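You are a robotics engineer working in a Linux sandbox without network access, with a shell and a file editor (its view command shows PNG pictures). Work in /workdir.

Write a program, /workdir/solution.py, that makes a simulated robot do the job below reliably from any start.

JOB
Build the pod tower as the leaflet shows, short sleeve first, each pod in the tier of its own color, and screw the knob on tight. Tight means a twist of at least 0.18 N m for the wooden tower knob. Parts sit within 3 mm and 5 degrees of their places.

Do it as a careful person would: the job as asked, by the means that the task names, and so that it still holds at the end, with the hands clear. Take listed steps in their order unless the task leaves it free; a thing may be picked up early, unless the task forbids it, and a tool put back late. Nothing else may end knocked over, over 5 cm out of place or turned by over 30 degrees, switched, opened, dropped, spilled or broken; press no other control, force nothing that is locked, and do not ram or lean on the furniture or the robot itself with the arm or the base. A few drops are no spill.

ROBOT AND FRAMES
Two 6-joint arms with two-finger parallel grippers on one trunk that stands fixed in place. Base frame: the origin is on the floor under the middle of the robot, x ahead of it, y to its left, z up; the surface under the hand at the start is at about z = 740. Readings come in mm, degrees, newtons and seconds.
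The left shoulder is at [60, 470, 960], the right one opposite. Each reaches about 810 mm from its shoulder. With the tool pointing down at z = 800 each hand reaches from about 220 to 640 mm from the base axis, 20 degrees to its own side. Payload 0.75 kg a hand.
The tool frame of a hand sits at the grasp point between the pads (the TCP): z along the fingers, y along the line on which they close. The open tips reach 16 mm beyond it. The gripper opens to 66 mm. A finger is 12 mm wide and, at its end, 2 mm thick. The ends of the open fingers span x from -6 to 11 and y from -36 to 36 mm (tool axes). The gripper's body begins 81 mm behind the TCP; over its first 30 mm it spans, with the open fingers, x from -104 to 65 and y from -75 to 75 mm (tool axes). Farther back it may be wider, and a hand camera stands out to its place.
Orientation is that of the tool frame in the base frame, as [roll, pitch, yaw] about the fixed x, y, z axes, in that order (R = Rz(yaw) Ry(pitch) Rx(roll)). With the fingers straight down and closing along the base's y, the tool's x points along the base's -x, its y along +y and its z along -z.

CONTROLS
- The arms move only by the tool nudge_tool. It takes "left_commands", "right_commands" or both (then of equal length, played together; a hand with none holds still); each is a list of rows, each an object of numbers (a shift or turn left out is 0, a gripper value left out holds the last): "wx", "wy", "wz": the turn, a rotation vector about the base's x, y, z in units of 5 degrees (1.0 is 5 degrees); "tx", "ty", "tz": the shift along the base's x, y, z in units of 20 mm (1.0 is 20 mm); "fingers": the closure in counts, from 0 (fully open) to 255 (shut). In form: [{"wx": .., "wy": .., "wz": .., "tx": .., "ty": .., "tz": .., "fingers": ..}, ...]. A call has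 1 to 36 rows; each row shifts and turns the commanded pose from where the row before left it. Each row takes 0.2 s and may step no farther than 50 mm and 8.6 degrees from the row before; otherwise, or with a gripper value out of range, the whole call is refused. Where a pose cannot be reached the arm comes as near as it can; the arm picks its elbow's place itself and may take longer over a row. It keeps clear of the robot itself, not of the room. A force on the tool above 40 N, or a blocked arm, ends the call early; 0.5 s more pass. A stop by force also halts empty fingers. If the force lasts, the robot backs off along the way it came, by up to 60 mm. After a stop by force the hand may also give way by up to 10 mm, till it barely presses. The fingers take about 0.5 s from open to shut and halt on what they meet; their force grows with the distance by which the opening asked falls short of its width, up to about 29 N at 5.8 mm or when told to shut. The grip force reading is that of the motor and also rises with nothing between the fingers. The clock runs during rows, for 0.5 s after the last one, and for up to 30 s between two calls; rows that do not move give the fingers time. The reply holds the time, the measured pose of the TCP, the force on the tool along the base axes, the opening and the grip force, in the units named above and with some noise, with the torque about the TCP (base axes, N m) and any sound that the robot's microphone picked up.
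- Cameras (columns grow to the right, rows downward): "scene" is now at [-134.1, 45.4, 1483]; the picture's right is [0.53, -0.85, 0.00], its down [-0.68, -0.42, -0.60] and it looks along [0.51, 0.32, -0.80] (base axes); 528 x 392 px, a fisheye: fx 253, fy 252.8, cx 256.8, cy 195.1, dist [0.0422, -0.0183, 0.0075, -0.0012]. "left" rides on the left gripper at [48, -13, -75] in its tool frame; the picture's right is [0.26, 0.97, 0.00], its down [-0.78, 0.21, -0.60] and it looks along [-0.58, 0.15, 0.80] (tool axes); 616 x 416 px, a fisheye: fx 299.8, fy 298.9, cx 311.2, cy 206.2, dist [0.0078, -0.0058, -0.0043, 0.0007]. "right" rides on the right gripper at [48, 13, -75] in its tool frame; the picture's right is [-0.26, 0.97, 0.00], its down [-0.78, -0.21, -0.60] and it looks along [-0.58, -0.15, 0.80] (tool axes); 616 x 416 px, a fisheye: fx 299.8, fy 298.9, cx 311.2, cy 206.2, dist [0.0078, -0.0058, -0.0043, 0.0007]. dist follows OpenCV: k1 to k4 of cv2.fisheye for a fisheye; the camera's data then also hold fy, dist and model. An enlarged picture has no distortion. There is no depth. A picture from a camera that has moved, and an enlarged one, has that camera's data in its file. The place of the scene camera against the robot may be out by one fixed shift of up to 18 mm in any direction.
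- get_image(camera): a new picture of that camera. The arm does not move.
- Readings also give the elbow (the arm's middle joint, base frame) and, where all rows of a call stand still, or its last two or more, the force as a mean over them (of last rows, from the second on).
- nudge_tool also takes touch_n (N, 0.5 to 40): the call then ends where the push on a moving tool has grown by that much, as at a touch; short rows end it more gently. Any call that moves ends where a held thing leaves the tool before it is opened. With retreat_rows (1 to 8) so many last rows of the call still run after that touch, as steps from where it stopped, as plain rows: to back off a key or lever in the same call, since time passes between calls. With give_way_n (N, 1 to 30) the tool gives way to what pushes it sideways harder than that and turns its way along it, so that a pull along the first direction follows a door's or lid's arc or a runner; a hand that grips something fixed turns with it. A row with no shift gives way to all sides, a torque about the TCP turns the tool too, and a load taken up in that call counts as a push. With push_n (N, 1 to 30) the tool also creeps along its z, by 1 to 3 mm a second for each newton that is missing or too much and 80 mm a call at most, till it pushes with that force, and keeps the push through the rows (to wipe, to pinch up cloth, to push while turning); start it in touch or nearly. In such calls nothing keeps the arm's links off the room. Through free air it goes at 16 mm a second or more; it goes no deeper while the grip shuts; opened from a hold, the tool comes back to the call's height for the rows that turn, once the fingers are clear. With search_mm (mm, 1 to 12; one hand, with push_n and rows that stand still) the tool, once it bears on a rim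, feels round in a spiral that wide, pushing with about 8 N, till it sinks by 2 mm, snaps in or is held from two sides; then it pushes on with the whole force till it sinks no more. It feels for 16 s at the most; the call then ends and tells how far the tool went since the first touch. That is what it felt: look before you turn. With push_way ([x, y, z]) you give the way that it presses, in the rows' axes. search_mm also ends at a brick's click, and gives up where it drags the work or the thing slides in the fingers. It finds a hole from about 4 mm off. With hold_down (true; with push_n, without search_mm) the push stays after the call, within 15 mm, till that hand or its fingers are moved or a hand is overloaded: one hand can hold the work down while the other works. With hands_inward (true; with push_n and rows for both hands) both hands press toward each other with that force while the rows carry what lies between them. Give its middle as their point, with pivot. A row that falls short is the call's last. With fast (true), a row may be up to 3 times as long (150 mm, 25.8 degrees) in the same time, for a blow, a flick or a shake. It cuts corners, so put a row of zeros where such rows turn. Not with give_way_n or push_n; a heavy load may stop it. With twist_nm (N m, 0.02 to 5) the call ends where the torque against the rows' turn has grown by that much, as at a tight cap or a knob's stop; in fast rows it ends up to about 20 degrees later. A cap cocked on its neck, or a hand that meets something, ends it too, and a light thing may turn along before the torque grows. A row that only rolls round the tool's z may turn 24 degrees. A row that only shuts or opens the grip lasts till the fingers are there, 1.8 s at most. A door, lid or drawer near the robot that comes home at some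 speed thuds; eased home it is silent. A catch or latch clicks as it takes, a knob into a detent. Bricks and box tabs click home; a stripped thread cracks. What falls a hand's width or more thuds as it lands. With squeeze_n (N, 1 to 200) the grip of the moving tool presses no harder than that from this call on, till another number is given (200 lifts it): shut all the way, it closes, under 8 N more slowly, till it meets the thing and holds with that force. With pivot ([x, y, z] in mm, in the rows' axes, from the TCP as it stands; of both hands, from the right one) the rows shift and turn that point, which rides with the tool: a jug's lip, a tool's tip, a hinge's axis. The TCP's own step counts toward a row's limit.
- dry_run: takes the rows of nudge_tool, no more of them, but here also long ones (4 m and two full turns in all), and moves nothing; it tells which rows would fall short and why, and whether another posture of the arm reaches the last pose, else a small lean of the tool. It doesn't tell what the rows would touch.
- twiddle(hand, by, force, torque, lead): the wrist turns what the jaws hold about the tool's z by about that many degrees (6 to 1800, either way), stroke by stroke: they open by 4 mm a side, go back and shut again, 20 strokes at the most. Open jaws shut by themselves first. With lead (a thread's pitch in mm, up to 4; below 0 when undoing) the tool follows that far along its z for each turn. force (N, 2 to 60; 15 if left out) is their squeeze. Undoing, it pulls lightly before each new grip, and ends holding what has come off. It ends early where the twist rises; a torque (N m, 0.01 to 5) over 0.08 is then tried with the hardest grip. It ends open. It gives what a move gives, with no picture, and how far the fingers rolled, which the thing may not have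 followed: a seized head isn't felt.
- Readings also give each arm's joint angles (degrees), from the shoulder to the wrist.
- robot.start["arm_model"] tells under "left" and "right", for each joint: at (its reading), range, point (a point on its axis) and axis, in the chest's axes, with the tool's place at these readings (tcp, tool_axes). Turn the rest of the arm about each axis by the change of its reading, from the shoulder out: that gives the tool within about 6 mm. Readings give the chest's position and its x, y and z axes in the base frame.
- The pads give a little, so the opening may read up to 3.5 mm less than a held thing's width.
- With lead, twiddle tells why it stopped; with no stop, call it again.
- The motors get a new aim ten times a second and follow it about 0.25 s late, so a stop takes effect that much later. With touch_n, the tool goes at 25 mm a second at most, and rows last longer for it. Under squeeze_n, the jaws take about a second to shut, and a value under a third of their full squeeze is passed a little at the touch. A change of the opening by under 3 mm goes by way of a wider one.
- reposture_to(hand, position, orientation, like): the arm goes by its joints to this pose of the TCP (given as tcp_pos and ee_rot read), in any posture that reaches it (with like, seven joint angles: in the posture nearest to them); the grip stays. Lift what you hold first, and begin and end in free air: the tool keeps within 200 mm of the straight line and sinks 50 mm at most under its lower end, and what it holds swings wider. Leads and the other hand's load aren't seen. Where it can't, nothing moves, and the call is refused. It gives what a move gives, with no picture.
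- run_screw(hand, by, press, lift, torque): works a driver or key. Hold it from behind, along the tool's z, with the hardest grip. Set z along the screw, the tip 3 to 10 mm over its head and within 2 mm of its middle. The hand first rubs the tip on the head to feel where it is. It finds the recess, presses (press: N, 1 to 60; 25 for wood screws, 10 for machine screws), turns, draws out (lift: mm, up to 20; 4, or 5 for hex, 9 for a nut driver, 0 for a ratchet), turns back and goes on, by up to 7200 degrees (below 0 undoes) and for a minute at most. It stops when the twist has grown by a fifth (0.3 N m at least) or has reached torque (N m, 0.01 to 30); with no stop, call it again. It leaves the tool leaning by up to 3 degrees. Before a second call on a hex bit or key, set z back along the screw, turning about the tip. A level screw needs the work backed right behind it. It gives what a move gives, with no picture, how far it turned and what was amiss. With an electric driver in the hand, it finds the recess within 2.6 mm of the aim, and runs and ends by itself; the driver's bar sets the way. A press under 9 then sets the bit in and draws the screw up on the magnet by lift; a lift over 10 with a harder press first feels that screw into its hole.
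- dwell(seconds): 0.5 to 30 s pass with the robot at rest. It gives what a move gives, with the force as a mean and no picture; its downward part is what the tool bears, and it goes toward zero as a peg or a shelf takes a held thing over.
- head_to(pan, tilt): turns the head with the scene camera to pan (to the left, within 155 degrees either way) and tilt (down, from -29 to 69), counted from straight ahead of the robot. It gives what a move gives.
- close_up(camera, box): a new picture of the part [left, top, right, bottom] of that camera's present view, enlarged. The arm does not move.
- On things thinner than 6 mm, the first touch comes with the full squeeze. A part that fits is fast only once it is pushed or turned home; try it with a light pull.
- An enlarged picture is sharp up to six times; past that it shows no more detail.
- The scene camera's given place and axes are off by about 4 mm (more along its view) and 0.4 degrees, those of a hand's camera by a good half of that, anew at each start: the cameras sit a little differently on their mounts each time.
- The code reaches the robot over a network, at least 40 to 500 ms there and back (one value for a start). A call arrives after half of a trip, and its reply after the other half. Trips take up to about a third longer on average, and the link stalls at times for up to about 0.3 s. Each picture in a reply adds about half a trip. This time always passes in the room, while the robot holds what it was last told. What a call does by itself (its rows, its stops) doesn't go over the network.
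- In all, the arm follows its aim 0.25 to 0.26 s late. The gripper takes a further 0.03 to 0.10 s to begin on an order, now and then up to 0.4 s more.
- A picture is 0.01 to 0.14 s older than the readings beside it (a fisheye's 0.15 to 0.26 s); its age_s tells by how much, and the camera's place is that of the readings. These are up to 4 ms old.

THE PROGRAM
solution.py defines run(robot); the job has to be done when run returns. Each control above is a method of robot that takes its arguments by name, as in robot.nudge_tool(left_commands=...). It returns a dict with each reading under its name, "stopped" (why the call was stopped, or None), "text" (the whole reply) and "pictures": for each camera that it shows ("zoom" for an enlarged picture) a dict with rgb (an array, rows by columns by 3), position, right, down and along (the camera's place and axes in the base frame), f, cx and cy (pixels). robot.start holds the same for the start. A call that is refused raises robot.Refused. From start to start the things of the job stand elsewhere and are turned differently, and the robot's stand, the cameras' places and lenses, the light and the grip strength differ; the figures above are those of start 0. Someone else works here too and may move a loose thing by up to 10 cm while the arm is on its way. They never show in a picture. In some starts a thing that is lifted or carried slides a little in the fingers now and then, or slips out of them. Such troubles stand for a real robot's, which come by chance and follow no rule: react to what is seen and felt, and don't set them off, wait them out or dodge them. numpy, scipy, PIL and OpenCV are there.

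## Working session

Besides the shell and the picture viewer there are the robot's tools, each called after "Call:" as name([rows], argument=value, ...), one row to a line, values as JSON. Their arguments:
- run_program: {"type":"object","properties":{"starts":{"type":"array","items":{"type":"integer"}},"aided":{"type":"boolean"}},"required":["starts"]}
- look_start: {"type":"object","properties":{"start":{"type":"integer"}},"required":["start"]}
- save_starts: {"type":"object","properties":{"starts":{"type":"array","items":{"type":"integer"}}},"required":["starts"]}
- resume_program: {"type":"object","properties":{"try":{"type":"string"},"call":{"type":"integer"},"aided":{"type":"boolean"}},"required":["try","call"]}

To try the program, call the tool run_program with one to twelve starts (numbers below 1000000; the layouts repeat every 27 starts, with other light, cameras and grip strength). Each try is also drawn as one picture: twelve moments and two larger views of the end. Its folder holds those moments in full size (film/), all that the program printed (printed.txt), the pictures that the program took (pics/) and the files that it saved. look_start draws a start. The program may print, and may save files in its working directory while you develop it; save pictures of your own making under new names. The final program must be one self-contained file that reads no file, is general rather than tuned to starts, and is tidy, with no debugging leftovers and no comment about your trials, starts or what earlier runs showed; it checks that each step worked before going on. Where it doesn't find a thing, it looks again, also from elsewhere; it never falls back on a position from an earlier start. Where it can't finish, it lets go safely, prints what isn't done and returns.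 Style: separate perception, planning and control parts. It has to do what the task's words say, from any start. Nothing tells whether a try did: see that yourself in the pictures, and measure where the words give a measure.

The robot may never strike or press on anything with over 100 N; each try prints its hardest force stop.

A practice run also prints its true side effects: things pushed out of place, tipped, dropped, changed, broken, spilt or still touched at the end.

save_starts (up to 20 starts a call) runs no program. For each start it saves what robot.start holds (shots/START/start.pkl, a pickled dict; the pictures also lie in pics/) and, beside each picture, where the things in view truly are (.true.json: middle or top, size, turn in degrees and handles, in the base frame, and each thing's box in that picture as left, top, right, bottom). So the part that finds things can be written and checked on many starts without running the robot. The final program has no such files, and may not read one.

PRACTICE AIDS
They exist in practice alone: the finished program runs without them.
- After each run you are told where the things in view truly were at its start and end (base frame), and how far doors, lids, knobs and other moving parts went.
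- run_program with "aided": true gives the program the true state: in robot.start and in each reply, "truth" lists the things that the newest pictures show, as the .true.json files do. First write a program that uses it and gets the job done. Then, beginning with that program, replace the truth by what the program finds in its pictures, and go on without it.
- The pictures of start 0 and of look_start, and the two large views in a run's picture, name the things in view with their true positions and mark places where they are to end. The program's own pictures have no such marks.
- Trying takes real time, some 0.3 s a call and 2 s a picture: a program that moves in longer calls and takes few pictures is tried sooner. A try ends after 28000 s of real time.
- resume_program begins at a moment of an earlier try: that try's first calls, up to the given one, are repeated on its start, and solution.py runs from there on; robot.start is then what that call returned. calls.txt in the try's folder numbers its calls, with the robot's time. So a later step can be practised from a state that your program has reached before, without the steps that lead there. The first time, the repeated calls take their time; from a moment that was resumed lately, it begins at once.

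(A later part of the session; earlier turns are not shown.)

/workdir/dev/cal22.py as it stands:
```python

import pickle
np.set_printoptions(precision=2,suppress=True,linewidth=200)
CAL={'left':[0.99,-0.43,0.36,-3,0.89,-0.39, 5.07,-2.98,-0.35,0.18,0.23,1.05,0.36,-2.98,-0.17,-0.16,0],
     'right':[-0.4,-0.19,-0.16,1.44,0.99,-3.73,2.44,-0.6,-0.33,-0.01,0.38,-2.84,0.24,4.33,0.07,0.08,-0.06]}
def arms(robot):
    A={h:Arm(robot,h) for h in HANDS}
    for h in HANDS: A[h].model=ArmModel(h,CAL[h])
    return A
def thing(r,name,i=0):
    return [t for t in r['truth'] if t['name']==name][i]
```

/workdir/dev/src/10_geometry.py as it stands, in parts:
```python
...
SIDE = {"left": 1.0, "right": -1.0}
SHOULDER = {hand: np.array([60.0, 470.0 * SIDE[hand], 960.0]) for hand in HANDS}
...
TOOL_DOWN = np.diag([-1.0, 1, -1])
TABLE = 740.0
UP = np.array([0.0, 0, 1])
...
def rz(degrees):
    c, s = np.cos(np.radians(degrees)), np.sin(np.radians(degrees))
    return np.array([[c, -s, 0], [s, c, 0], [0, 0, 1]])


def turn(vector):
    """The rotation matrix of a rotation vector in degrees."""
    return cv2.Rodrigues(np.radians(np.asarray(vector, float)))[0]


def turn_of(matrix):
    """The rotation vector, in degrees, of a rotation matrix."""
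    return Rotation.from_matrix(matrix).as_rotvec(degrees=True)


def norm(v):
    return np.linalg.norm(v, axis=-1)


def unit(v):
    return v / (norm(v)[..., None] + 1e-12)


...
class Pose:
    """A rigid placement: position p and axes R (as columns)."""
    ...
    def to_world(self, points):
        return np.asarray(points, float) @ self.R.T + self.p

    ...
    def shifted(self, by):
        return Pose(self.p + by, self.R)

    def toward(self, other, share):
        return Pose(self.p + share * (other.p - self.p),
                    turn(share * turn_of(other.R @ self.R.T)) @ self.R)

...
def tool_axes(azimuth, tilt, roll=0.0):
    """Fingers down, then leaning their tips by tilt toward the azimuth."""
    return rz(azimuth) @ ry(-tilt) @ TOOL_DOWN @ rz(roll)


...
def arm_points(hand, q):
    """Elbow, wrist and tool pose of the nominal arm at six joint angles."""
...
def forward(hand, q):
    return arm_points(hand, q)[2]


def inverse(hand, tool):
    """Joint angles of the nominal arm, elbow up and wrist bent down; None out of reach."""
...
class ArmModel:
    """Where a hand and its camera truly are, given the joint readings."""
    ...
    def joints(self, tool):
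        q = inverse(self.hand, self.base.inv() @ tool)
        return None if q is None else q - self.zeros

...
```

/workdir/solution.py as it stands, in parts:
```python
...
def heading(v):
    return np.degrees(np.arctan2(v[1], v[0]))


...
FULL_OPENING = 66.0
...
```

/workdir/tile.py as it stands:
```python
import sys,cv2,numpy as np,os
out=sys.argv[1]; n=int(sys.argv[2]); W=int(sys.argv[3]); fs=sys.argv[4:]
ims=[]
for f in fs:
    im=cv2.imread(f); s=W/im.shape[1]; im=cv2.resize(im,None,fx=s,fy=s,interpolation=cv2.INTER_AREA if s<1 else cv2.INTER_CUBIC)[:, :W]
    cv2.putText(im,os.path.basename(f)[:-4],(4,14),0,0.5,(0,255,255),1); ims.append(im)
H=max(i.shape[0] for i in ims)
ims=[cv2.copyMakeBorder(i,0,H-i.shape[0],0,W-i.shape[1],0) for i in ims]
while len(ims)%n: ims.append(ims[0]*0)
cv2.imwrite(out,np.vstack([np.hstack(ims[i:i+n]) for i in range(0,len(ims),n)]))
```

Call:
run_program(starts=[22])

```text
start 22: the program ran to its end; ended at 473 s after 385 calls; force stops 0; side effects: none; picture: runs/012_start22/film.png
truly, at the start (base frame, mm): pod tower foot middle [549.0, 51.0, 824.0], turned 78.0 degrees; short spacer sleeve middle [288.0, 333.0, 754.0], turned 109.0 degrees; red tower tier middle [549.0, 231.0, 752.0], turned -90.0 degrees; dark roast pod middle [370.0, 460.0, 762.0], turned -122.0 degrees; dark roast pod middle [296.0, 25.0, 762.0], turned 87.0 degrees; dark roast pod middle [410.0, -199.0, 762.0], turned 163.0 degrees; dark roast pod middle [423.0, 340.0, 762.0], turned 176.0 degrees; long spacer sleeve middle [390.0, 130.0, 767.0], turned 108.0 degrees; green tower tier middle [569.0, -173.0, 752.0], turned -167.0 degrees; decaf pod middle [439.0, -107.0, 762.0], turned 122.0 degrees; decaf pod middle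 [295.0, 153.0, 762.0], turned -168.0 degrees; decaf pod middle [357.0, 239.0, 762.0], turned -116.0 degrees; decaf pod middle [311.0, -143.0, 762.0], turned -65.0 degrees; brass ferrule middle [357.0, 75.0, 746.0], turned 13.0 degrees; wooden tower knob middle [433.0, 24.0, 757.0], turned -70.0 degrees; leaflet middle [768.0, 4.0, 873.0], turned -86.0 degrees
truly, at the end (base frame, mm): pod tower foot middle [549.0, 51.0, 824.0], turned 78.0 degrees; short spacer sleeve middle [288.0, 333.0, 754.0], turned 109.0 degrees; red tower tier middle [549.0, 231.0, 752.0], turned -90.0 degrees; dark roast pod middle [370.0, 460.0, 762.0], turned -122.0 degrees; dark roast pod middle [296.0, 25.0, 762.0], turned 87.0 degrees; dark roast pod middle [410.0, -199.0, 762.0], turned 163.0 degrees; dark roast pod middle [423.0, 340.0, 762.0], turned 176.0 degrees; long spacer sleeve middle [390.0, 130.0, 767.0], turned 108.0 degrees; green tower tier middle [569.0, -173.0, 752.0], turned -167.0 degrees; decaf pod middle [439.0, -107.0, 762.0], turned 122.0 degrees; decaf pod middle [295.0, 153.0, 762.0], turned -168.0 degrees; decaf pod middle [357.0, 239.0, 762.0], turned -116.0 degrees; decaf pod middle [311.0, -143.0, 762.0], turned -65.0 degrees; brass ferrule middle [357.0, 75.0, 746.0], turned 13.0 degrees; wooden tower knob middle [433.0, 24.0, 757.0], turned -70.0 degrees; whole shallot middle [322.0, -451.0, 755.0], turned -20.0 degrees
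A xy rms [1.51 1.07 1.05 0.88 0.78 0.68 0.67] max [2.59 2.01 2.37 1.91 1.54 0.96 1.01] z [-0.17 -0.91 -0.74  0.3  -0.3   0.35  0.42] [1.28 1.43 1.36 0.94 0.87 0.58 0.74]
B xy rms [1.38 1.11 0.81 0.9  0.73 0.75 0.63] max [2.69 1.84 2.03 2.02 1.27 1.26 0.93] z [ 0.87 -0.49 -0.49  0.21 -0.08 -0.14  0.11] [1.48 0.98 1.04 0.96 0.75 0.79 0.5 ]
C xy rms [1.69 1.52 0.9  1.04 1.06 0.82 0.64] max [3.11 2.7  1.93 2.08 2.21 1.15 1.02] z [-0.11 -1.32 -0.4   0.12  0.02  0.11  0.55] [1.63 1.33 1.16 1.11 1.48 0.5  0.93]
D xy rms [1.24 1.13 0.71 0.66 0.79 0.78 0.66] max [1.88 1.88 1.16 1.26 1.45 1.45 1.02] z [ 0.26 -0.58 -0.27  0.17 -0.02 -0.31 -0.24] [1.11 0.82 0.97 0.69 0.63 0.76 0.84]
```

```bash
cd /workdir/dev; cat > src/60_arm.py <<'E'

# ======================================================================================
# Control: moving the soft arms
# ======================================================================================

JOINT_PLAY = np.array([0.1, 0.5, 0.33, 0.07, 0.07, 0.0])  # lag of a moving joint behind its aim


class Arm:
    """Drives one arm along joint paths, making up for the lag that friction causes."""

    def __init__(self, robot, hand):
        self.robot, self.hand = robot, hand
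        self.model = ArmModel(hand)
        self.slack = np.zeros(6)
        self.note(robot.start)

    def note(self, reply):
        self.reply = reply
        axes = Rotation.from_euler("xyz", reply[self.hand + "_ee_rot"], degrees=True).as_matrix()
        told = np.delete(reply[self.hand + "_joint angles"], 2)
        solved = inverse(self.hand, Pose(reply[self.hand + "_tcp_pos"], axes))
        self.q = solved if solved is not None and abs(solved - told).max() < 1 else told
        self.opening = reply[self.hand + "_grip_width"]

    @property
    def tool(self):
        return self.model.tool(self.q)

    def sag(self, q):
        """How far the joints' aims lie above the readings under the arm's own weight."""
        elbow, wrist, tool = arm_points(self.hand, q)
        out = rz(-SIDE[self.hand] * q[0])[:, 0]
        hand = wrist + 0.4 * (tool.p - wrist)
        levers = np.array([wrist - SHOULDER[self.hand], hand - elbow]) @ out / 1000
        return np.array([0, -2.6 * levers[0], -1.5 * levers[1], 0, 0, 0])

    def rows_along(self, path):
        """Rows that take the readings through the path, and the joints' aims after them."""
        pose = forward(self.hand, self.q + self.sag(self.q) + self.slack)
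        before, slack, rows = self.q, np.clip(self.slack, -JOINT_PLAY, JOINT_PLAY), []
        for q in path:
            moving = abs(q - before) > 0.04
            slack = np.where(moving, JOINT_PLAY * np.sign(q - before), slack)
            aim = q + self.sag(q) + slack
            ahead = forward(self.hand, aim)
            shift, spin = ahead.p - pose.p, turn_of(ahead.R @ pose.R.T)
            parts = int(max(norm(shift) / 48, norm(spin) / 8.2)) + 1
            values = np.r_[shift / 20, spin / 5] / parts
            rows += [dict(zip(("tx", "ty", "tz", "wx", "wy", "wz"), values.tolist())) for _ in range(parts)]
            before, pose = np.where(moving, q, before), ahead
        return rows, aim, slack

    def follow(self, path, rest=0, contact=False, **options):
        """Runs along a joint path; tells whether it got through without a stop."""
        rows, aim, slack = self.rows_along(path)
        rows += [{"tx": 0.0} for _ in range(rest)]
        before = self.q
        for first in range(0, len(rows), 36):
            self.note(self.robot.nudge_tool(**{self.hand + "_commands": rows[first:first + 36]}, **options))
            if self.reply["stopped"] or any("out of reach" in key for key in self.reply):
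                self.slack = np.zeros(6)
                return False
        self.slack = aim - self.q - self.sag(self.q)
        if not contact:
            dragged = (abs(self.q - before) > 0.12) & ((self.q - before) * slack > 0)
            self.slack = np.where(dragged, slack, np.clip(self.slack, -JOINT_PLAY, JOINT_PLAY))
        return True

    def swing(self, q, speed=200.0):
        """Goes to the joint angles along a straight line in joint space."""
        poses = [forward(self.hand, self.q + s * (q - self.q)) for s in np.linspace(0, 1, 7)]
        length = sum(norm(b.p - a.p) for a, b in zip(poses, poses[1:]))
        seconds = max(length / speed, abs(q - self.q).max() / (0.18 * speed))
        return self.follow([self.q + s * (q - self.q) for s in eased(seconds)])

    def line(self, goal, speed=80.0, **options):
        """Takes the tool along a straight line to a true pose."""
        start = self.tool
        seconds = max(norm(goal.p - start.p) / speed, norm(turn_of(goal.R @ start.R.T)) / (0.25 * speed))
        path = [self.model.joints(start.toward(goal, s)) for s in eased(seconds)]
        return all(q is not None for q in path) and self.follow(path, **options)

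    def step(self, goal, point=(0, 0, 0), **options):
        """One small correction that brings a point of the tool toward its place at the goal."""
        tool = self.tool
        spin = turn_of(goal.R @ tool.R.T)
        axes = turn(unit(spin) * max(0.0, norm(spin) - 0.4)) @ tool.R
        target = tool.to_world(point) + (goal.to_world(point) - tool.to_world(point)) * [0.8, 0.8, 1]
        return self.line(Pose(target - axes @ point, axes), 25.0, **options)

    def settle(self, goal, tolerance=0.7, point=(0, 0, 0), tries=8):
        """Corrects the pose until the readings put that point of the tool at the goal."""
        for attempt in range(tries + 1):
            miss = goal.to_world(point) - self.tool.to_world(point)
            if norm(miss[:2]) < tolerance and abs(miss[2]) < 1 + tolerance and norm(turn_of(goal.R @ self.tool.R.T)) < 1.2:
                return True
            if attempt < tries:
                self.step(goal, point)
        return False

    def fingers(self, opening, rows=1, **options):
        count = float(np.clip(255 * (1 - opening / FULL_OPENING), 0, 255))
        self.note(self.robot.nudge_tool(**{self.hand + "_commands": [{"fingers": count}] * rows}, **options))


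def eased(seconds):
    """Shares of the way at the end of each row, for a soft start and stop."""
    count = max(1, int(np.ceil(seconds / 0.2)))
    if count < 3:
        return np.arange(1, count + 1) / count
    steps = np.r_[0.3, 0.7, np.ones(count - 1), 0.7, 0.3, 0.1]
    return np.cumsum(steps) / steps.sum()
E
sed -i 's/^TABLE = 740.0/TABLE = 740.0\nFULL_OPENING = 66.0/' src/10_geometry.py
cat >> cal22.py <<'E'
LOG=[]
def snap(robot,a,name,zoom=None,save=True):
    r=robot.get_image(camera=a.hand) if zoom is None else robot.close_up(camera=a.hand,box=zoom)
    p=list(r['pictures'].values())[0]; LOG.append((name,a.hand,p,r.get('truth')))
    cv2.imwrite(name+'.png',p['rgb'][...,::-1]); pickle.dump(LOG,open('log.pkl','wb')); return r
def scene(robot,name,box=None):
    r=robot.get_image(camera='scene') if box is None else robot.close_up(camera='scene',box=box)
    p=list(r['pictures'].values())[0]; LOG.append((name,'scene',p,r.get('truth')))
    cv2.imwrite(name+'.png',p['rgb'][...,::-1]); pickle.dump(LOG,open('log.pkl','wb')); return r
def st(a,tag):
    r=a.reply; h=a.hand
    print(tag,a.tool.p,'F',r.get(h+'_mean force',r[h+'_ft_force']),'T',r[h+'_ft_torque'],'w',a.opening,r[h+'_gripper_force'],r['stopped'] or '',*[f'{k}:{v}' for k,v in r.items() if not k.startswith(('left_','right_','chest','head','truth','pictures','text','stopped','arm_model')) and k!='t'])
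def tr(robot,*names):
    r=robot.get_image(camera='scene')
    for t in r['truth']:
        if any(n in t['name'] for n in names): print('   truth',t['name'],t['centre'],t['yaw'],t['tilt'],t['foot_top_z'])
    return r
E
cat > x3.py <<'E'
def run(robot):
    A=arms(robot)
    A['right'].swing(A['right'].model.joints(Pose([300,-520,1060],TOOL_DOWN)))
    robot.head_to(pan=0,tilt=45)
    a=A['left']
    R=tool_axes(-12,48); g=Pose([549,51,815],R)
    a.swing(a.model.joints(Pose([470,68,960],R))); a.fingers(36)
    a.line(g.shifted(-60*rz(-12)[:,0])); snap(robot,a,'f0'); a.line(g,40); a.settle(g); st(a,'at'); snap(robot,a,'f1')
    a.fingers(0); st(a,'grip'); a.follow([a.q],rest=3); st(a,'rest'); tr(robot,'foot')
    for dz in (5,10,20):
        a.line(g.shifted([0,0,dz]),25,rest=3,contact=True); st(a,'up%d'%dz); tr(robot,'foot')
    snap(robot,a,'f2')
    g=Pose([540,-12,815],tool_axes(-50,48))
    a.line(g.shifted([0,0,20]),30,rest=3,contact=True); st(a,'moved'); tr(robot,'foot')
    a.line(g,25,rest=3,contact=True); st(a,'down'); tr(robot,'foot')
    a.fingers(36); a.line(g.shifted(-60*rz(-50)[:,0]),40); st(a,'off'); tr(robot,'foot','knob','tier')
E
cat src/00* src/10* src/60* cal22.py x3.py > ../solution.py
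```

```text
(no output)
```

Call:
run_program(starts=[22], aided=true)

```text
start 22: the program ran to its end; ended at 43 s after 27 calls; force stops 0; side effects: none; picture: runs/013_start22/film.png
truly, at the start (base frame, mm): pod tower foot middle [549.0, 51.0, 824.0], turned 78.0 degrees; short spacer sleeve middle [288.0, 333.0, 754.0], turned 109.0 degrees; red tower tier middle [549.0, 231.0, 752.0], turned -90.0 degrees; dark roast pod middle [370.0, 460.0, 762.0], turned -122.0 degrees; dark roast pod middle [296.0, 25.0, 762.0], turned 87.0 degrees; dark roast pod middle [410.0, -199.0, 762.0], turned 163.0 degrees; dark roast pod middle [423.0, 340.0, 762.0], turned 176.0 degrees; long spacer sleeve middle [390.0, 130.0, 767.0], turned 108.0 degrees; green tower tier middle [569.0, -173.0, 752.0], turned -167.0 degrees; decaf pod middle [439.0, -107.0, 762.0], turned 122.0 degrees; decaf pod middle [295.0, 153.0, 762.0], turned -168.0 degrees; decaf pod middle [357.0, 239.0, 762.0], turned -116.0 degrees; decaf pod middle [311.0, -143.0, 762.0], turned -65.0 degrees; brass ferrule middle [357.0, 75.0, 746.0], turned 13.0 degrees; wooden tower knob middle [433.0, 24.0, 757.0], turned -70.0 degrees; leaflet middle [768.0, 4.0, 873.0], turned -86.0 degrees
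truly, at the end (base frame, mm): pod tower foot middle [546.0, 0.0, 824.0], turned 41.0 degrees; short spacer sleeve middle [288.0, 333.0, 754.0], turned 109.0 degrees; red tower tier middle [549.0, 231.0, 752.0], turned -90.0 degrees; dark roast pod middle [370.0, 460.0, 762.0], turned -122.0 degrees; dark roast pod middle [296.0, 25.0, 762.0], turned 87.0 degrees; dark roast pod middle [410.0, -199.0, 762.0], turned 163.0 degrees; dark roast pod middle [423.0, 340.0, 762.0], turned 176.0 degrees; long spacer sleeve middle [390.0, 130.0, 767.0], turned 108.0 degrees; green tower tier middle [569.0, -173.0, 752.0], turned -167.0 degrees; decaf pod middle [439.0, -107.0, 762.0], turned 122.0 degrees; decaf pod middle [295.0, 153.0, 762.0], turned -168.0 degrees; decaf pod middle [357.0, 239.0, 762.0], turned -116.0 degrees; decaf pod middle [311.0, -143.0, 762.0], turned -65.0 degrees; brass ferrule middle [357.0, 75.0, 746.0], turned 13.0 degrees; wooden tower knob middle [433.0, 24.0, 757.0], turned -70.0 degrees; leaflet middle [768.0, 4.0, 873.0], turned -86.0 degrees
at [548.73  50.65 813.9 ] F [2.4, -1.5, -1.3] T [-0.06, 0.02, 0.01] w 36.0 0.1  left joints allow a turn about the tool's z of:[260.0, -90.0]
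grip [547.85  50.93 813.52] F [3.48, -3.16, -0.23] T [0.07, 0.16, 0.08] w 8.7 26.9  left joints allow a turn about the tool's z of:[260.0, -90.0]
rest [547.85  50.93 813.52] F [5.1, -4.99, 0.09] T [0.05, 0.05, 0.11] w 8.7 27.0  left joints allow a turn about the tool's z of:[260.0, -90.0]
   truth pod tower foot [548.0, 51.0, 824.0] 78.0 0 [740.0, 909.0]
up5 [547.45  51.29 813.7 ] F [5.77, -5.27, -2.09] T [-0.16, -0.15, -0.04] w 8.7 27.2  left joints allow a turn about the tool's z of:[260.0, -90.0]
   truth pod tower foot [548.0, 51.0, 824.0] 78.0 0 [740.0, 909.0]
up10 [546.68  52.1  813.76] F [4.86, -4.61, -5.01] T [-0.12, -0.13, -0.09] w 8.7 26.8  left joints allow a turn about the tool's z of:[260.0, -90.0]
   truth pod tower foot [547.0, 52.0, 824.0] 78.0 0 [740.0, 909.0]
up20 [544.94  53.68 813.6 ] F [4.59, -5.33, -7.23] T [-0.26, -0.14, -0.09] w 9.0 26.8  left joints allow a turn about the tool's z of:[250.0, -90.0]
   truth pod tower foot [546.0, 54.0, 824.0] 78.0 0 [740.0, 909.0]
moved [542.01   3.79 815.17] F [-4.36, 6.01, -4.49] T [0.04, -0.16, 0.08] w 8.7 26.5  left joints allow a turn about the tool's z of:[150.0, -200.0]
   truth pod tower foot [542.0, 5.0, 824.0] 42.0 0 [740.0, 909.0]
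down [546.32  -0.9  814.45] F [-10.25, 12.11, 5.77] T [0.2, 0.15, -0.01] w 8.7 27.3  left joints allow a turn about the tool's z of:[150.0, -200.0]
   truth pod tower foot [545.0, 0.0, 824.0] 41.0 0 [740.0, 909.0]
off [509.18  46.06 807.59] F [2.5, -2.0, -2.2] T [-0.03, 0.05, -0.05] w 35.7 0.1  left joints allow a turn about the tool's z of:[110.0, -260.0]
   truth pod tower foot [546.0, 0.0, 824.0] 41.0 0 [740.0, 909.0]
   truth red tower tier [549.0, 231.0, 752.0] -90.0 0 [740.0, 764.0]
   truth green tower tier [569.0, -173.0, 752.0] -167.0 0 [740.0, 764.0]
   truth wooden tower knob [433.0, 24.0, 757.0] -70.0 0 [740.0, 774.0]
```

```bash
cd /workdir; python3 tile.py m1.png 2 616 runs/013_start22/f0.png runs/013_start22/f1.png runs/013_start22/f2.png $(ls runs/013_start22/pics/*scene.png | tail -1)
```

```text
(no output)
```

View /workdir/m1.png

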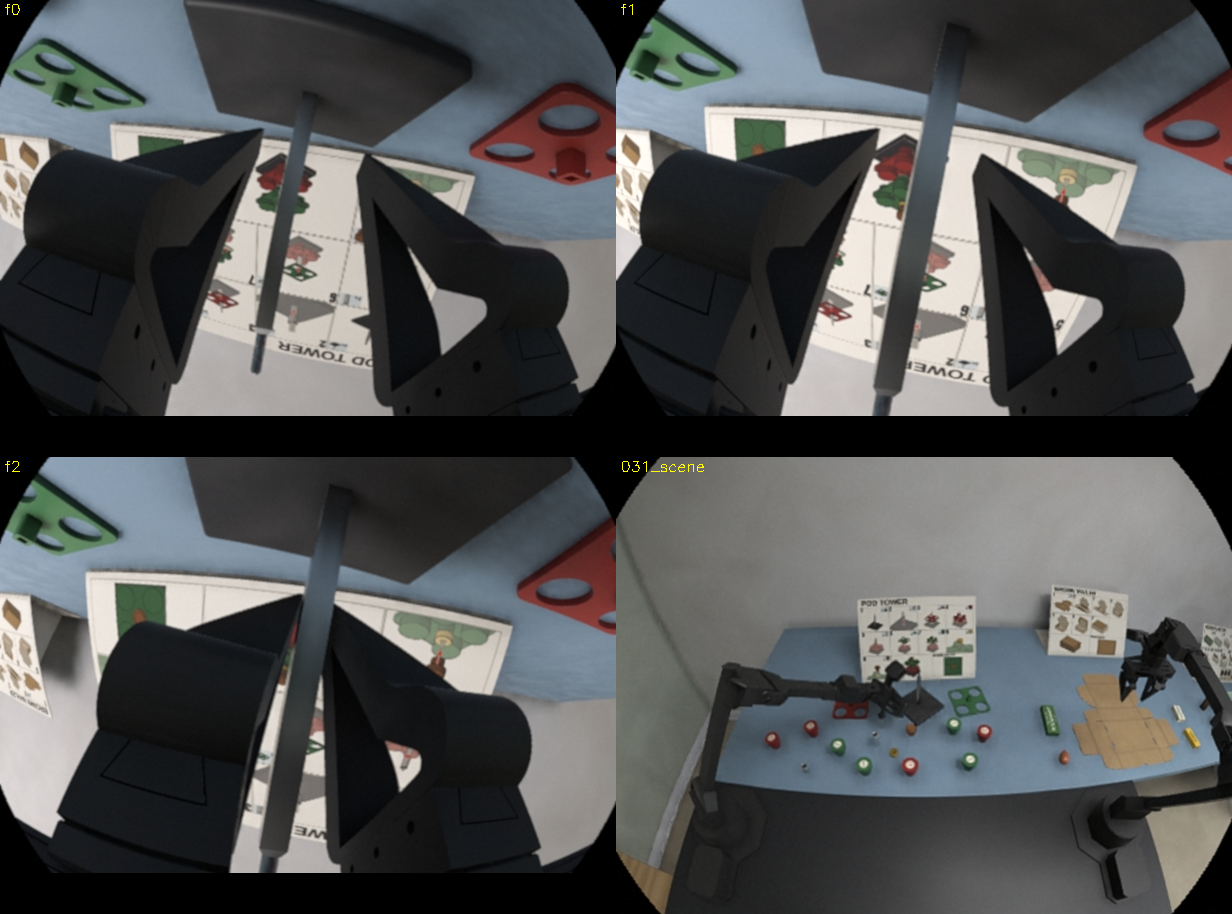

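```bash
cd /workdir/dev; cat >> cal22.py <<'E'
def az(a,p): return heading(np.r_[p[:2],0]-SHOULDER[a.hand])
def over(a,g,z=960):
    if a.tool.p[2]<z-10: a.line(Pose([*a.tool.p[:2],z],a.tool.R),150) or a.line(Pose(a.tool.p+[0,0,z-a.tool.p[2]]-60*unit(np.r_[(a.tool.p-SHOULDER[a.hand])[:2],0]),a.tool.R),150)
    a.swing(a.model.joints(Pose([*g.p[:2],z],g.R)))
def pick(a,p,azim,tilt,width,z=900,sq=200):
    g=Pose(p,tool_axes(azim,tilt)); over(a,g,z); a.fingers(min(66,width+16))
    a.line(g.shifted([0,0,22])); a.line(g.shifted([0,0,5]),40); a.settle(g); st(a,'pre')
    a.fingers(0,squeeze_n=sq); st(a,'grip'); held=a.tool
    a.line(g.shifted([0,0,60])); return Pose(g.p,g.R),held
def put(a,p,azim,tilt,width,z=900):
    g=Pose(p,tool_axes(azim,tilt)); over(a,g,z)
    a.line(g.shifted([0,0,10])); a.line(g.shifted([0,0,-2]),20,contact=True); a.follow([a.q]); st(a,'put')
    a.fingers(min(66,width+16)); a.line(g.shifted([0,0,60]))
def where(robot,name,near=None):
    r=robot.get_image(camera='scene'); c=[t for t in r['truth'] if t['name']==name]
    if near is not None: c.sort(key=lambda t:norm(np.array(t['centre'][:2])-near))
    return np.array(c[0]['centre']),c[0]['yaw']
E
cat > x3.py <<'E'
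def run(robot):
    A=arms(robot)
    A['right'].swing(A['right'].model.joints(Pose([300,-520,1060],TOOL_DOWN)))
    robot.head_to(pan=0,tilt=45)
    a=A['left']
    for p,to,w,t in (([390,130,788],[470,430],21,10),([357,75,757],[280,420],28,0),([433,24,772],[450,520],34,10)):
        pick(a,p,az(a,p),t,w,860); put(a,[*to,p[2]],az(a,to),t,w,860)
    tr(robot,'long','ferr','knob')
    R=tool_axes(-12,48); g=Pose([549,51,815],R)
    over(a,Pose([470,68,960],R)); a.fingers(36)
    a.line(g.shifted(-60*rz(-12)[:,0])); a.line(g,40); a.settle(g); st(a,'at')
    a.fingers(0)
    g=Pose([420,80,817],tool_axes(-12,48)); print(a.model.joints(g))
    for i in range(4):
        a.line(g if i==0 else g.shifted((g.p-a.tool.p)*[1,1,0]+12*unit((g.p-a.tool.p)*[1,1,0])),40,contact=True); st(a,'drag')
        if norm((g.p-a.tool.p)[:2])<4: break
    a.follow([a.q]); st(a,'relax'); tr(robot,'foot')
    a.fingers(36); a.line(a.tool.shifted(-40*rz(-12)[:,0]+[0,0,40]),40); st(a,'off'); over(a,Pose([300,400,0],TOOL_DOWN)); tr(robot,'foot')
E
cat src/00* src/10* src/60* cal22.py x3.py > ../solution.py
```

```text
(no output)
```

Call:
run_program(starts=[22], aided=true)

```text
start 22: the program ran to its end; ended at 131 s after 74 calls; force stops 0; side effects: none; picture: runs/014_start22/film.png
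truly, at the start (base frame, mm): pod tower foot middle [549.0, 51.0, 824.0], turned 78.0 degrees; short spacer sleeve middle [288.0, 333.0, 754.0], turned 109.0 degrees; red tower tier middle [549.0, 231.0, 752.0], turned -90.0 degrees; dark roast pod middle [370.0, 460.0, 762.0], turned -122.0 degrees; dark roast pod middle [296.0, 25.0, 762.0], turned 87.0 degrees; dark roast pod middle [410.0, -199.0, 762.0], turned 163.0 degrees; dark roast pod middle [423.0, 340.0, 762.0], turned 176.0 degrees; long spacer sleeve middle [390.0, 130.0, 767.0], turned 108.0 degrees; green tower tier middle [569.0, -173.0, 752.0], turned -167.0 degrees; decaf pod middle [439.0, -107.0, 762.0], turned 122.0 degrees; decaf pod middle [295.0, 153.0, 762.0], turned -168.0 degrees; decaf pod middle [357.0, 239.0, 762.0], turned -116.0 degrees; decaf pod middle [311.0, -143.0, 762.0], turned -65.0 degrees; brass ferrule middle [357.0, 75.0, 746.0], turned 13.0 degrees; wooden tower knob middle [433.0, 24.0, 757.0], turned -70.0 degrees; leaflet middle [768.0, 4.0, 873.0], turned -86.0 degrees
truly, at the end (base frame, mm): pod tower foot middle [420.0, 77.0, 824.0], turned 79.0 degrees; short spacer sleeve middle [288.0, 333.0, 754.0], turned 109.0 degrees; red tower tier middle [549.0, 231.0, 752.0], turned -90.0 degrees; dark roast pod middle [370.0, 460.0, 762.0], turned -122.0 degrees; dark roast pod middle [296.0, 25.0, 762.0], turned 87.0 degrees; dark roast pod middle [410.0, -199.0, 762.0], turned 163.0 degrees; dark roast pod middle [423.0, 340.0, 762.0], turned 176.0 degrees; long spacer sleeve middle [472.0, 431.0, 767.0], turned 151.0 degrees; green tower tier middle [569.0, -173.0, 752.0], turned -167.0 degrees; decaf pod middle [439.0, -107.0, 762.0], turned 122.0 degrees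; decaf pod middle [295.0, 153.0, 762.0], turned -168.0 degrees; decaf pod middle [357.0, 239.0, 762.0], turned -116.0 degrees; decaf pod middle [311.0, -143.0, 762.0], turned -65.0 degrees; brass ferrule middle [279.0, 420.0, 746.0], turned 53.0 degrees; wooden tower knob middle [450.0, 522.0, 757.0], turned -13.0 degrees; whole shallot middle [322.0, -451.0, 755.0], turned -20.0 degrees
] w 37.1 0.0  left joints allow a turn about the tool's z of:[170.0, -170.0]
grip [389.89 129.91 787.69] F [-0.32, 0.37, 3.54] T [0.09, 0.06, -0.02] w 18.6 26.8  left joints allow a turn about the tool's z of:[170.0, -170.0]
put [470.37 430.56 787.72] F [-3.1, -0.5, 8.9] T [-0.04, 0.01, -0.01] w 18.6 26.3  left joints allow a turn about the tool's z of:[170.0, -170.0]
pre [357.42  75.42 757.06] F [-2.4, 2.2, 0.9] T [0.06, 0.05, 0.01] w 43.5 0.1  left joints allow a turn about the tool's z of:[170.0, -170.0]
grip [357.59  74.62 756.84] F [-2.0, 2.37, 0.39] T [-0.05, -0.08, -0.01] w 25.2 27.2  left joints allow a turn about the tool's z of:[170.0, -170.0]
put [278.83 419.66 756.71] F [-3.3, 1.1, 17.1] T [-0.01, -0.02, 0.01] w 25.2 26.9  left joints allow a turn about the tool's z of:[160.0, -160.0]
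pre [433.47  23.87 770.65] F [1.4, -1.4, -1.0] T [0.01, 0.07, 0.01] w 50.2 0.1  left joints allow a turn about the tool's z of:[170.0, -170.0]
grip [433.48  23.96 770.67] F [0.38, -0.59, -0.06] T [-0.06, -0.01, -0.01] w 32.5 27.3  left joints allow a turn about the tool's z of:[170.0, -170.0]
put [449.94 521.18 770.57] F [-1.9, -1.0, 3.9] T [-0.08, 0.15, -0.01] w 32.5 27.1  left joints allow a turn about the tool's z of:[170.0, -170.0]
   truth long spacer sleeve [472.0, 431.0, 767.0] 151.0 0 [740.0, 794.0]
   truth brass ferrule [279.0, 420.0, 746.0] 53.0 0 [740.0, 752.0]
   truth wooden tower knob [450.0, 522.0, 757.0] -13.0 0 [740.0, 774.0]
at [549.17  51.44 814.58] F [-0.4, -0.7, -1.6] T [0.06, 0.01, 0.05] w 35.7 0.1  left joints allow a turn about the tool's z of:[260.0, -90.0]
[ 58.51  33.8  104.82 -80.55  32.66 118.73]
drag [431.85  91.95 815.53] F [8.3, -5.4, -1.6] T [-0.13, -0.05, -0.02] w 8.7 27.6  left joints allow a turn about the tool's z of:[290.0, -50.0]
drag [411.79  76.7  815.79] F [0.8, 7.1, 0.5] T [-0.09, 0.15, -0.05] w 8.7 27.4  left joints allow a turn about the tool's z of:[290.0, -50.0]
drag [420.77  77.07 815.85] F [-7.0, -1.0, 0.3] T [0.1, 0.08, 0.24] w 9.0 27.6  left joints allow a turn about the tool's z of:[290.0, -60.0]
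relax [421.16  76.87 815.94] F [3.8, -3.9, -1.2] T [0.03, -0.19, 0.15] w 9.0 27.3  left joints allow a turn about the tool's z of:[290.0, -60.0]
   truth pod tower foot [420.0, 77.0, 824.0] 79.0 0 [740.0, 909.0]
off [383.06  84.37 859.06] F [1.6, -2.6, -2.7] T [-0.04, 0.01, -0.06] w 36.0 0.1  left joints allow a turn about the tool's z of:[280.0, -60.0]
   truth pod tower foot [420.0, 77.0, 824.0] 79.0 0 [740.0, 909.0]
```

```bash
cd /workdir/dev; cat >> cal22.py <<'E'
def thread(robot,a,xy,azim,tilt,z0,zs,tag):
    "z0: TCP height at which the part's bottom is at the post's tip"
    g=Pose([*xy,z0+4],tool_axes(azim,tilt)); print('q',a.model.joints(g))
    over(a,g,z0+30)
    for dz in (12,8,4,0): a.step(g.shifted([0,0,dz]))
    a.settle(g); st(a,'hover'); snap(robot,a,tag+'0'); snap(robot,a,tag+'0z',[208,108,408,308])
    for z in zs:
        a.line(Pose([*xy,z],g.R),30,contact=True); st(a,'to %d'%z)
    snap(robot,a,tag+'1'); a.follow([a.q])
E
cat > x3.py <<'E'
def run(robot):
    A=arms(robot); a=A['left']
    p=[288,333,763]; print(a.model.joints(Pose(p,tool_axes(az(a,p)+30,32))))
    pick(a,p,az(a,p)+30,32,21,860); snap(robot,a,'s_hand')
    xy=[420,77]; z0=909+23
    thread(robot,a,xy,az(a,xy)+35,32,z0,[z0-8,z0-20,z0-40,z0-70,z0-100,812],'s')
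    a.fingers(36); st(a,'open'); a.line(a.tool.shifted(-50*rz(az(a,xy)+35)[:,0]+[0,0,20])); snap(robot,a,'s2'); tr(robot,'short','foot')
    p=[549,231,765]; azim=-0; print(a.model.joints(Pose(p,tool_axes(azim,15))))
    pick(a,p,azim,15,20,960); snap(robot,a,'t_hand'); tr(robot,'red')
    z0=909+25
    thread(robot,a,xy,-11,15,z0,[z0-8,z0-20,z0-30,z0-40,z0-60,z0-80,840],'t')
    a.fingers(36); st(a,'open'); a.line(a.tool.shifted([0,0,110])); snap(robot,a,'t2'); tr(robot,'short','foot','red')
E
cat src/00* src/10* src/60* cal22.py x3.py > ../solution.py; sed -i "s/'arm_model'))/'arm_model','left ','right '))/" cal22.py;  cat src/00* src/10* src/60* cal22.py x3.py > ../solution.py; tail -3 ../runs/014_start22/calls.txt
```

```text
72 127.3 s nudge_tool
73 130.7 s nudge_tool
74 130.8 s get_image
```

Call:
resume_program(try="014_start22", call=74, aided=true)

```text
start 22: the program ran to its end; ended at 219 s after 63 calls; force stops 0; side effects: none; picture: runs/015_start22/film.png
truly, at the start (base frame, mm): pod tower foot middle [549.0, 51.0, 824.0], turned 78.0 degrees; short spacer sleeve middle [288.0, 333.0, 754.0], turned 109.0 degrees; red tower tier middle [549.0, 231.0, 752.0], turned -90.0 degrees; dark roast pod middle [370.0, 460.0, 762.0], turned -122.0 degrees; dark roast pod middle [296.0, 25.0, 762.0], turned 87.0 degrees; dark roast pod middle [410.0, -199.0, 762.0], turned 163.0 degrees; dark roast pod middle [423.0, 340.0, 762.0], turned 176.0 degrees; long spacer sleeve middle [390.0, 130.0, 767.0], turned 108.0 degrees; green tower tier middle [569.0, -173.0, 752.0], turned -167.0 degrees; decaf pod middle [439.0, -107.0, 762.0], turned 122.0 degrees; decaf pod middle [295.0, 153.0, 762.0], turned -168.0 degrees; decaf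 pod middle [357.0, 239.0, 762.0], turned -116.0 degrees; decaf pod middle [311.0, -143.0, 762.0], turned -65.0 degrees; brass ferrule middle [357.0, 75.0, 746.0], turned 13.0 degrees; wooden tower knob middle [433.0, 24.0, 757.0], turned -70.0 degrees; leaflet middle [768.0, 4.0, 873.0], turned -86.0 degrees
truly, at the end (base frame, mm): pod tower foot middle [420.0, 77.0, 824.0], turned 79.0 degrees; red tower tier middle [420.0, 77.0, 794.0], turned -101.0 degrees; dark roast pod middle [370.0, 460.0, 762.0], turned -122.0 degrees; dark roast pod middle [296.0, 25.0, 762.0], turned 87.0 degrees; dark roast pod middle [410.0, -199.0, 762.0], turned 163.0 degrees; dark roast pod middle [423.0, 340.0, 762.0], turned 176.0 degrees; long spacer sleeve middle [472.0, 431.0, 767.0], turned 151.0 degrees; green tower tier middle [569.0, -173.0, 752.0], turned -167.0 degrees; decaf pod middle [439.0, -107.0, 762.0], turned 122.0 degrees; decaf pod middle [295.0, 153.0, 762.0], turned -168.0 degrees; decaf pod middle [357.0, 239.0, 762.0], turned -116.0 degrees; decaf pod middle [311.0, -143.0, 762.0], turned -65.0 degrees; brass ferrule middle [279.0, 420.0, 746.0], turned 53.0 degrees; wooden tower knob middle [450.0, 522.0, 757.0], turned -13.0 degrees; whole shallot middle [322.0, -451.0, 755.0], turned -20.0 degrees; brown mailer left inner wall middle [393.0, -561.0, 741.0], turned to 0.0 degrees (shut 90.0, open 0.0)
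truly, parts that move: brown mailer left inner wall turns from 90 (shut) to 0 (open) degrees: 0 at the start, 0 to 0 on the way, 0 at the end
[  47.46   16.63  156.59 -120.53   27.09  169.98]
pre [287.96 332.61 763.12] F [0.0, 1.2, 1.7] T [-0.03, 0.1, 0.04] w 36.8 0.1 
grip [287.76 332.71 763.24] F [-0.78, 1.06, 1.32] T [0.0, -0.02, -0.01] w 18.6 26.5 
q [ 54.61  21.86  89.64 -26.42  46.81  59.56]
hover [420.14  76.74 936.59] F [0.2, -1.0, 1.3] T [0.05, 0.08, 0.05] w 18.6 27.1 
to 924 [420.56  77.57 924.2 ] F [0.9, -1.0, 1.2] T [0.04, 0.07, 0.04] w 18.6 27.2 
to 912 [420.43  77.54 911.4 ] F [0.6, -0.1, 0.8] T [0.05, 0.1, 0.06] w 18.6 27.1 
to 892 [420.54  76.9  891.81] F [0.0, 0.3, 1.7] T [0.05, 0.06, 0.06] w 18.6 26.9 
to 862 [420.14  76.89 861.21] F [-0.4, -0.8, 0.7] T [0.04, 0.05, 0.05] w 18.6 26.9 
to 832 [419.66  76.73 832.01] F [1.2, -0.3, 1.9] T [0.03, -0.01, -0.02] w 18.6 26.6 
to 812 [420.6   76.25 811.76] F [0.9, -0.1, 0.7] T [0.07, -0.02, 0.05] w 18.6 26.7 
open [421.19  77.06 811.24] F [-0.23, 0.23, 1.05] T [0.01, 0.02, -0.01] w 35.7 0.1 
   truth pod tower foot [420.0, 77.0, 824.0] 79.0 0 [740.0, 909.0]
   truth short spacer sleeve [420.0, 78.0, 768.0] 98.0 0 [754.0, 782.0]
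[27.65 43.88 82.13 -7.82 40.16 36.41]
pre [548.74 231.05 764.81] F [-3.7, 1.3, 0.3] T [-0.01, -0.05, 0.0] w 35.7 0.1 
grip [548.69 230.75 764.77] F [-3.02, 1.34, 2.7] T [0.28, -0.15, 0.06] w 18.0 27.3 
   truth red tower tier [548.0, 233.0, 803.0] -89.0 0 [791.0, 816.0]
q [50.37 28.29 74.05 -7.62 65.39 44.07]
hover [419.81  76.49 936.41] F [-0.4, -0.1, -0.4] T [-0.03, 0.02, -0.03] w 18.0 27.0 
to 926 [419.17  76.57 927.12] F [0.9, -0.5, 0.1] T [0.05, 0.05, -0.01] w 18.0 26.7 
to 914 [419.53  76.55 914.5 ] F [1.4, -1.3, 0.5] T [0.07, 0.05, 0.01] w 18.0 27.2 
to 904 [419.24  76.56 905.29] F [0.9, -1.1, 1.0] T [0.04, 0.04, 0.0] w 18.0 27.3 
to 894 [419.55  76.47 895.1 ] F [0.6, -0.3, 0.1] T [0.02, 0.05, 0.02] w 18.0 26.7 
to 874 [419.74  76.75 873.73] F [-0.4, -0.4, 0.2] T [-0.02, 0.06, -0.01] w 18.0 27.3 
to 854 [420.53  76.06 854.83] F [0.8, 0.8, 1.0] T [0.08, 0.03, 0.02] w 18.0 26.9 
to 840 [420.18  76.01 840.34] F [1.9, -0.4, 0.7] T [0.08, 0.03, 0.01] w 18.0 26.9 
open [419.01  77.15 838.85] F [-1.58, 2.03, -0.37] T [-0.02, -0.06, -0.04] w 36.0 0.0 
   truth pod tower foot [420.0, 77.0, 824.0] 79.0 0 [740.0, 909.0]
   truth short spacer sleeve [420.0, 78.0, 768.0] 98.0 0 [754.0, 782.0]
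   truth red tower tier [420.0, 77.0, 794.0] -101.0 0 [782.0, 806.0]
```

```bash
cd /workdir/runs/015_start22; python3 ../../tile.py ../../m1.png 3 520 s_hand.png s0.png s0z.png s1.png s2.png t_hand.png t0.png t0z.png t2.png
```

```text
(no output)
```

View /workdir/m1.png

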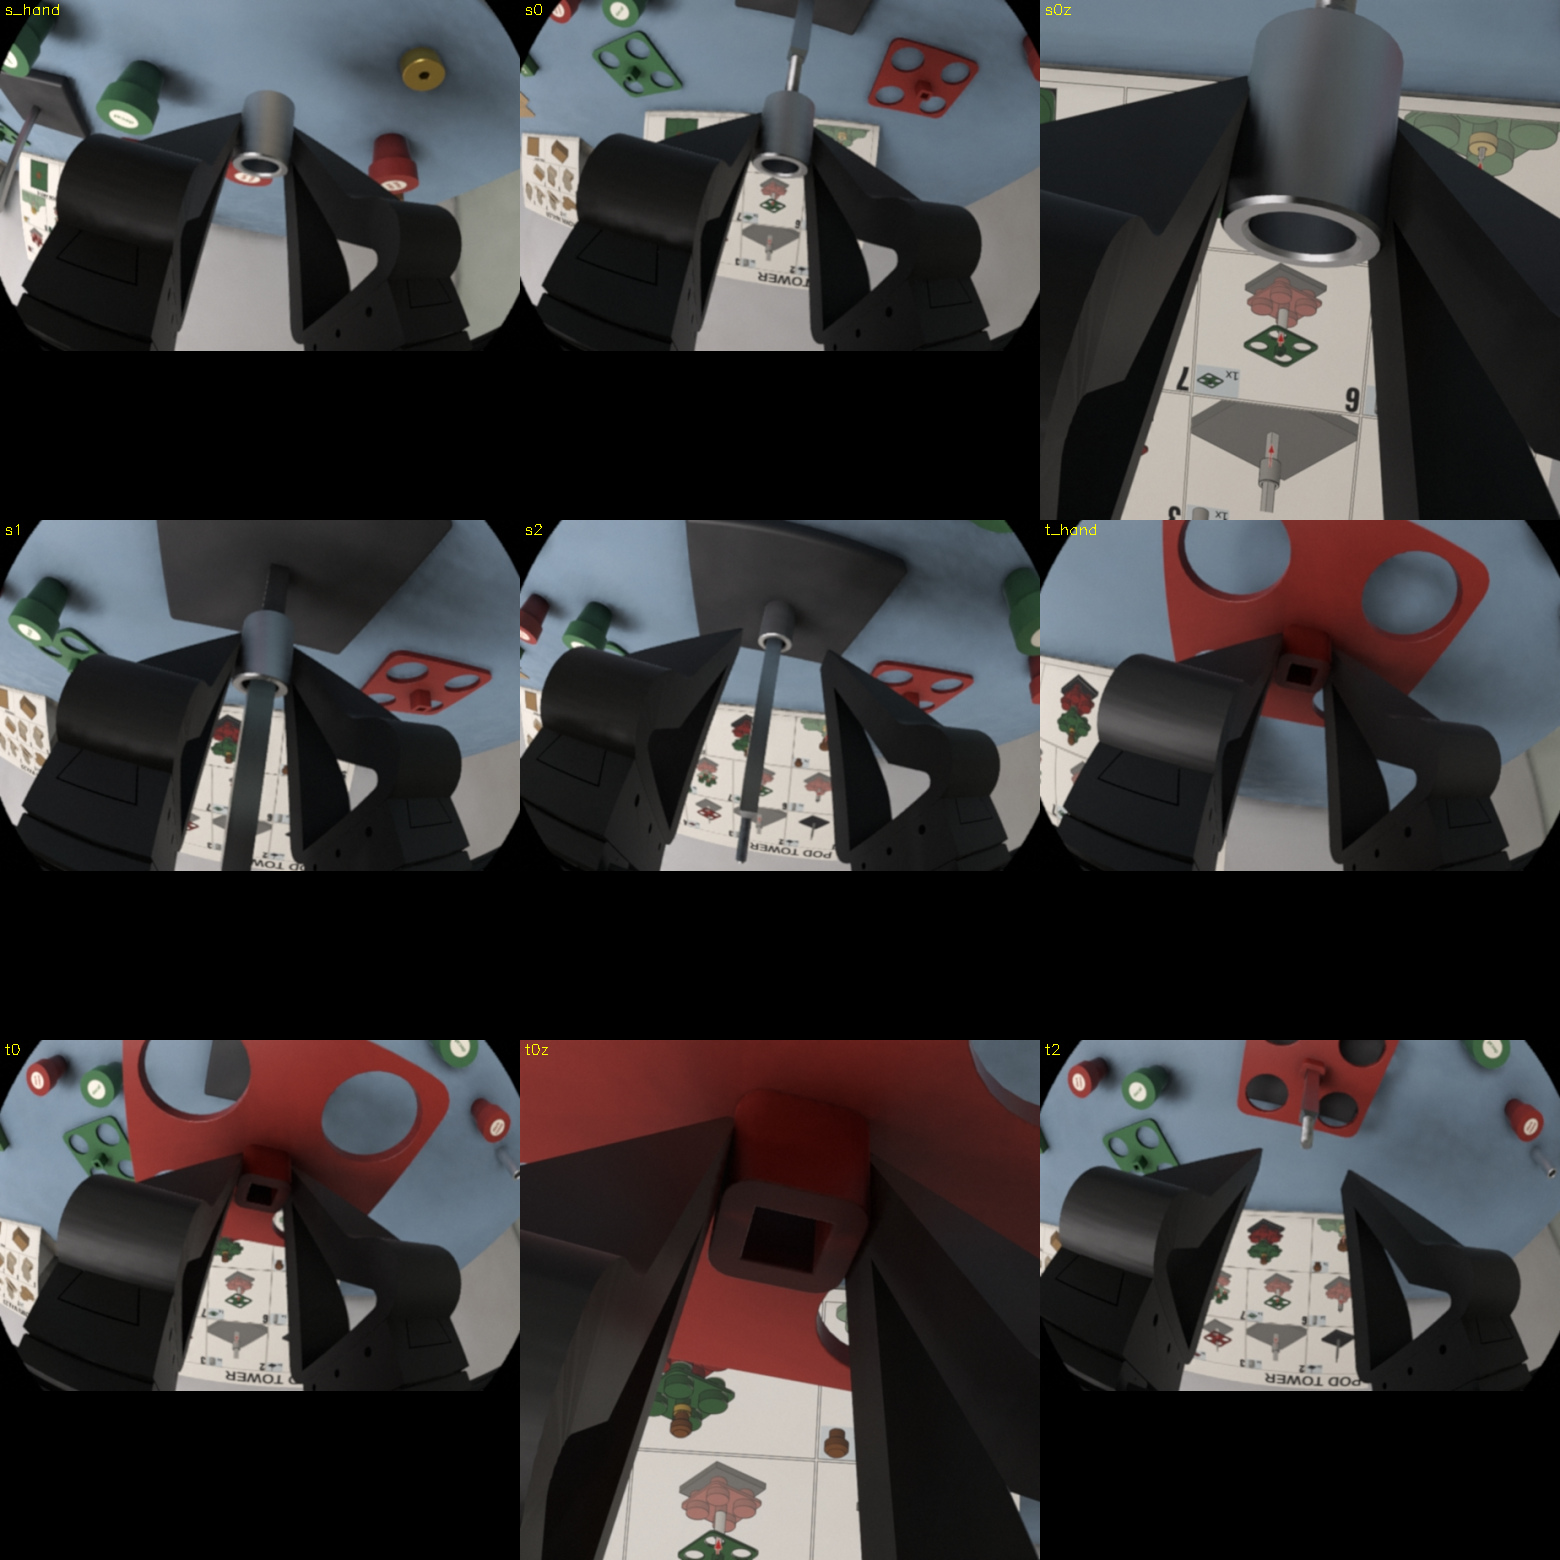

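```bash
cd /workdir/dev; cat > x3.py <<'E'
def run(robot):
    A=arms(robot); a=A['left']; b=A['right']
    xy=[420,77]
    p=[472,431,788]
    pick(a,p,az(a,p),10,21,980)
    z0=909+48
    thread(robot,a,xy,az(a,xy),10,z0,[z0-8,z0-30,z0-70,856],'s')
    a.fingers(36); st(a,'open'); a.line(a.tool.shifted([0,0,90])); tr(robot,'long','foot')
    over(a,Pose([300,400,0],TOOL_DOWN))
    p=[569,-173,765]; azim=13; print(b.model.joints(Pose(p,tool_axes(azim,30))))
    pick(b,p,azim,30,20,960); tr(robot,'green')
    z0=909+25
    thread(robot,b,xy,79,30,z0,[z0-8,z0-20,z0-30,z0-40,887],'t')
    b.fingers(36); st(b,'open'); b.line(b.tool.shifted([0,-30,60])); snap(robot,b,'t2'); tr(robot,'foot','green')
    over(b,Pose([300,-400,0],TOOL_DOWN))
    p=[279,420,757.5]
    pick(a,p,az(a,p),0,28,900)
    z0=909+17.5
    thread(robot,a,xy,az(a,xy),0,z0,[z0-4,z0-12,z0-23],'f')
    a.fingers(44); st(a,'open'); a.line(a.tool.shifted([0,0,50])); snap(robot,a,'f2'); tr(robot,'foot','ferr')
    p=[450,522,772]
    pick(a,p,az(a,p),0,34,950)
    z0=909+32
    thread(robot,a,xy,az(a,xy),0,z0,[z0-2,z0-5,z0-8],'k'); tr(robot,'knob')
E
cat src/00* src/10* src/60* cal22.py x3.py > ../solution.py; tail -3 ../runs/015_start22/calls.txt
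```

```text
135 218.7 s nudge_tool
136 218.8 s get_image
137 218.9 s get_image
```

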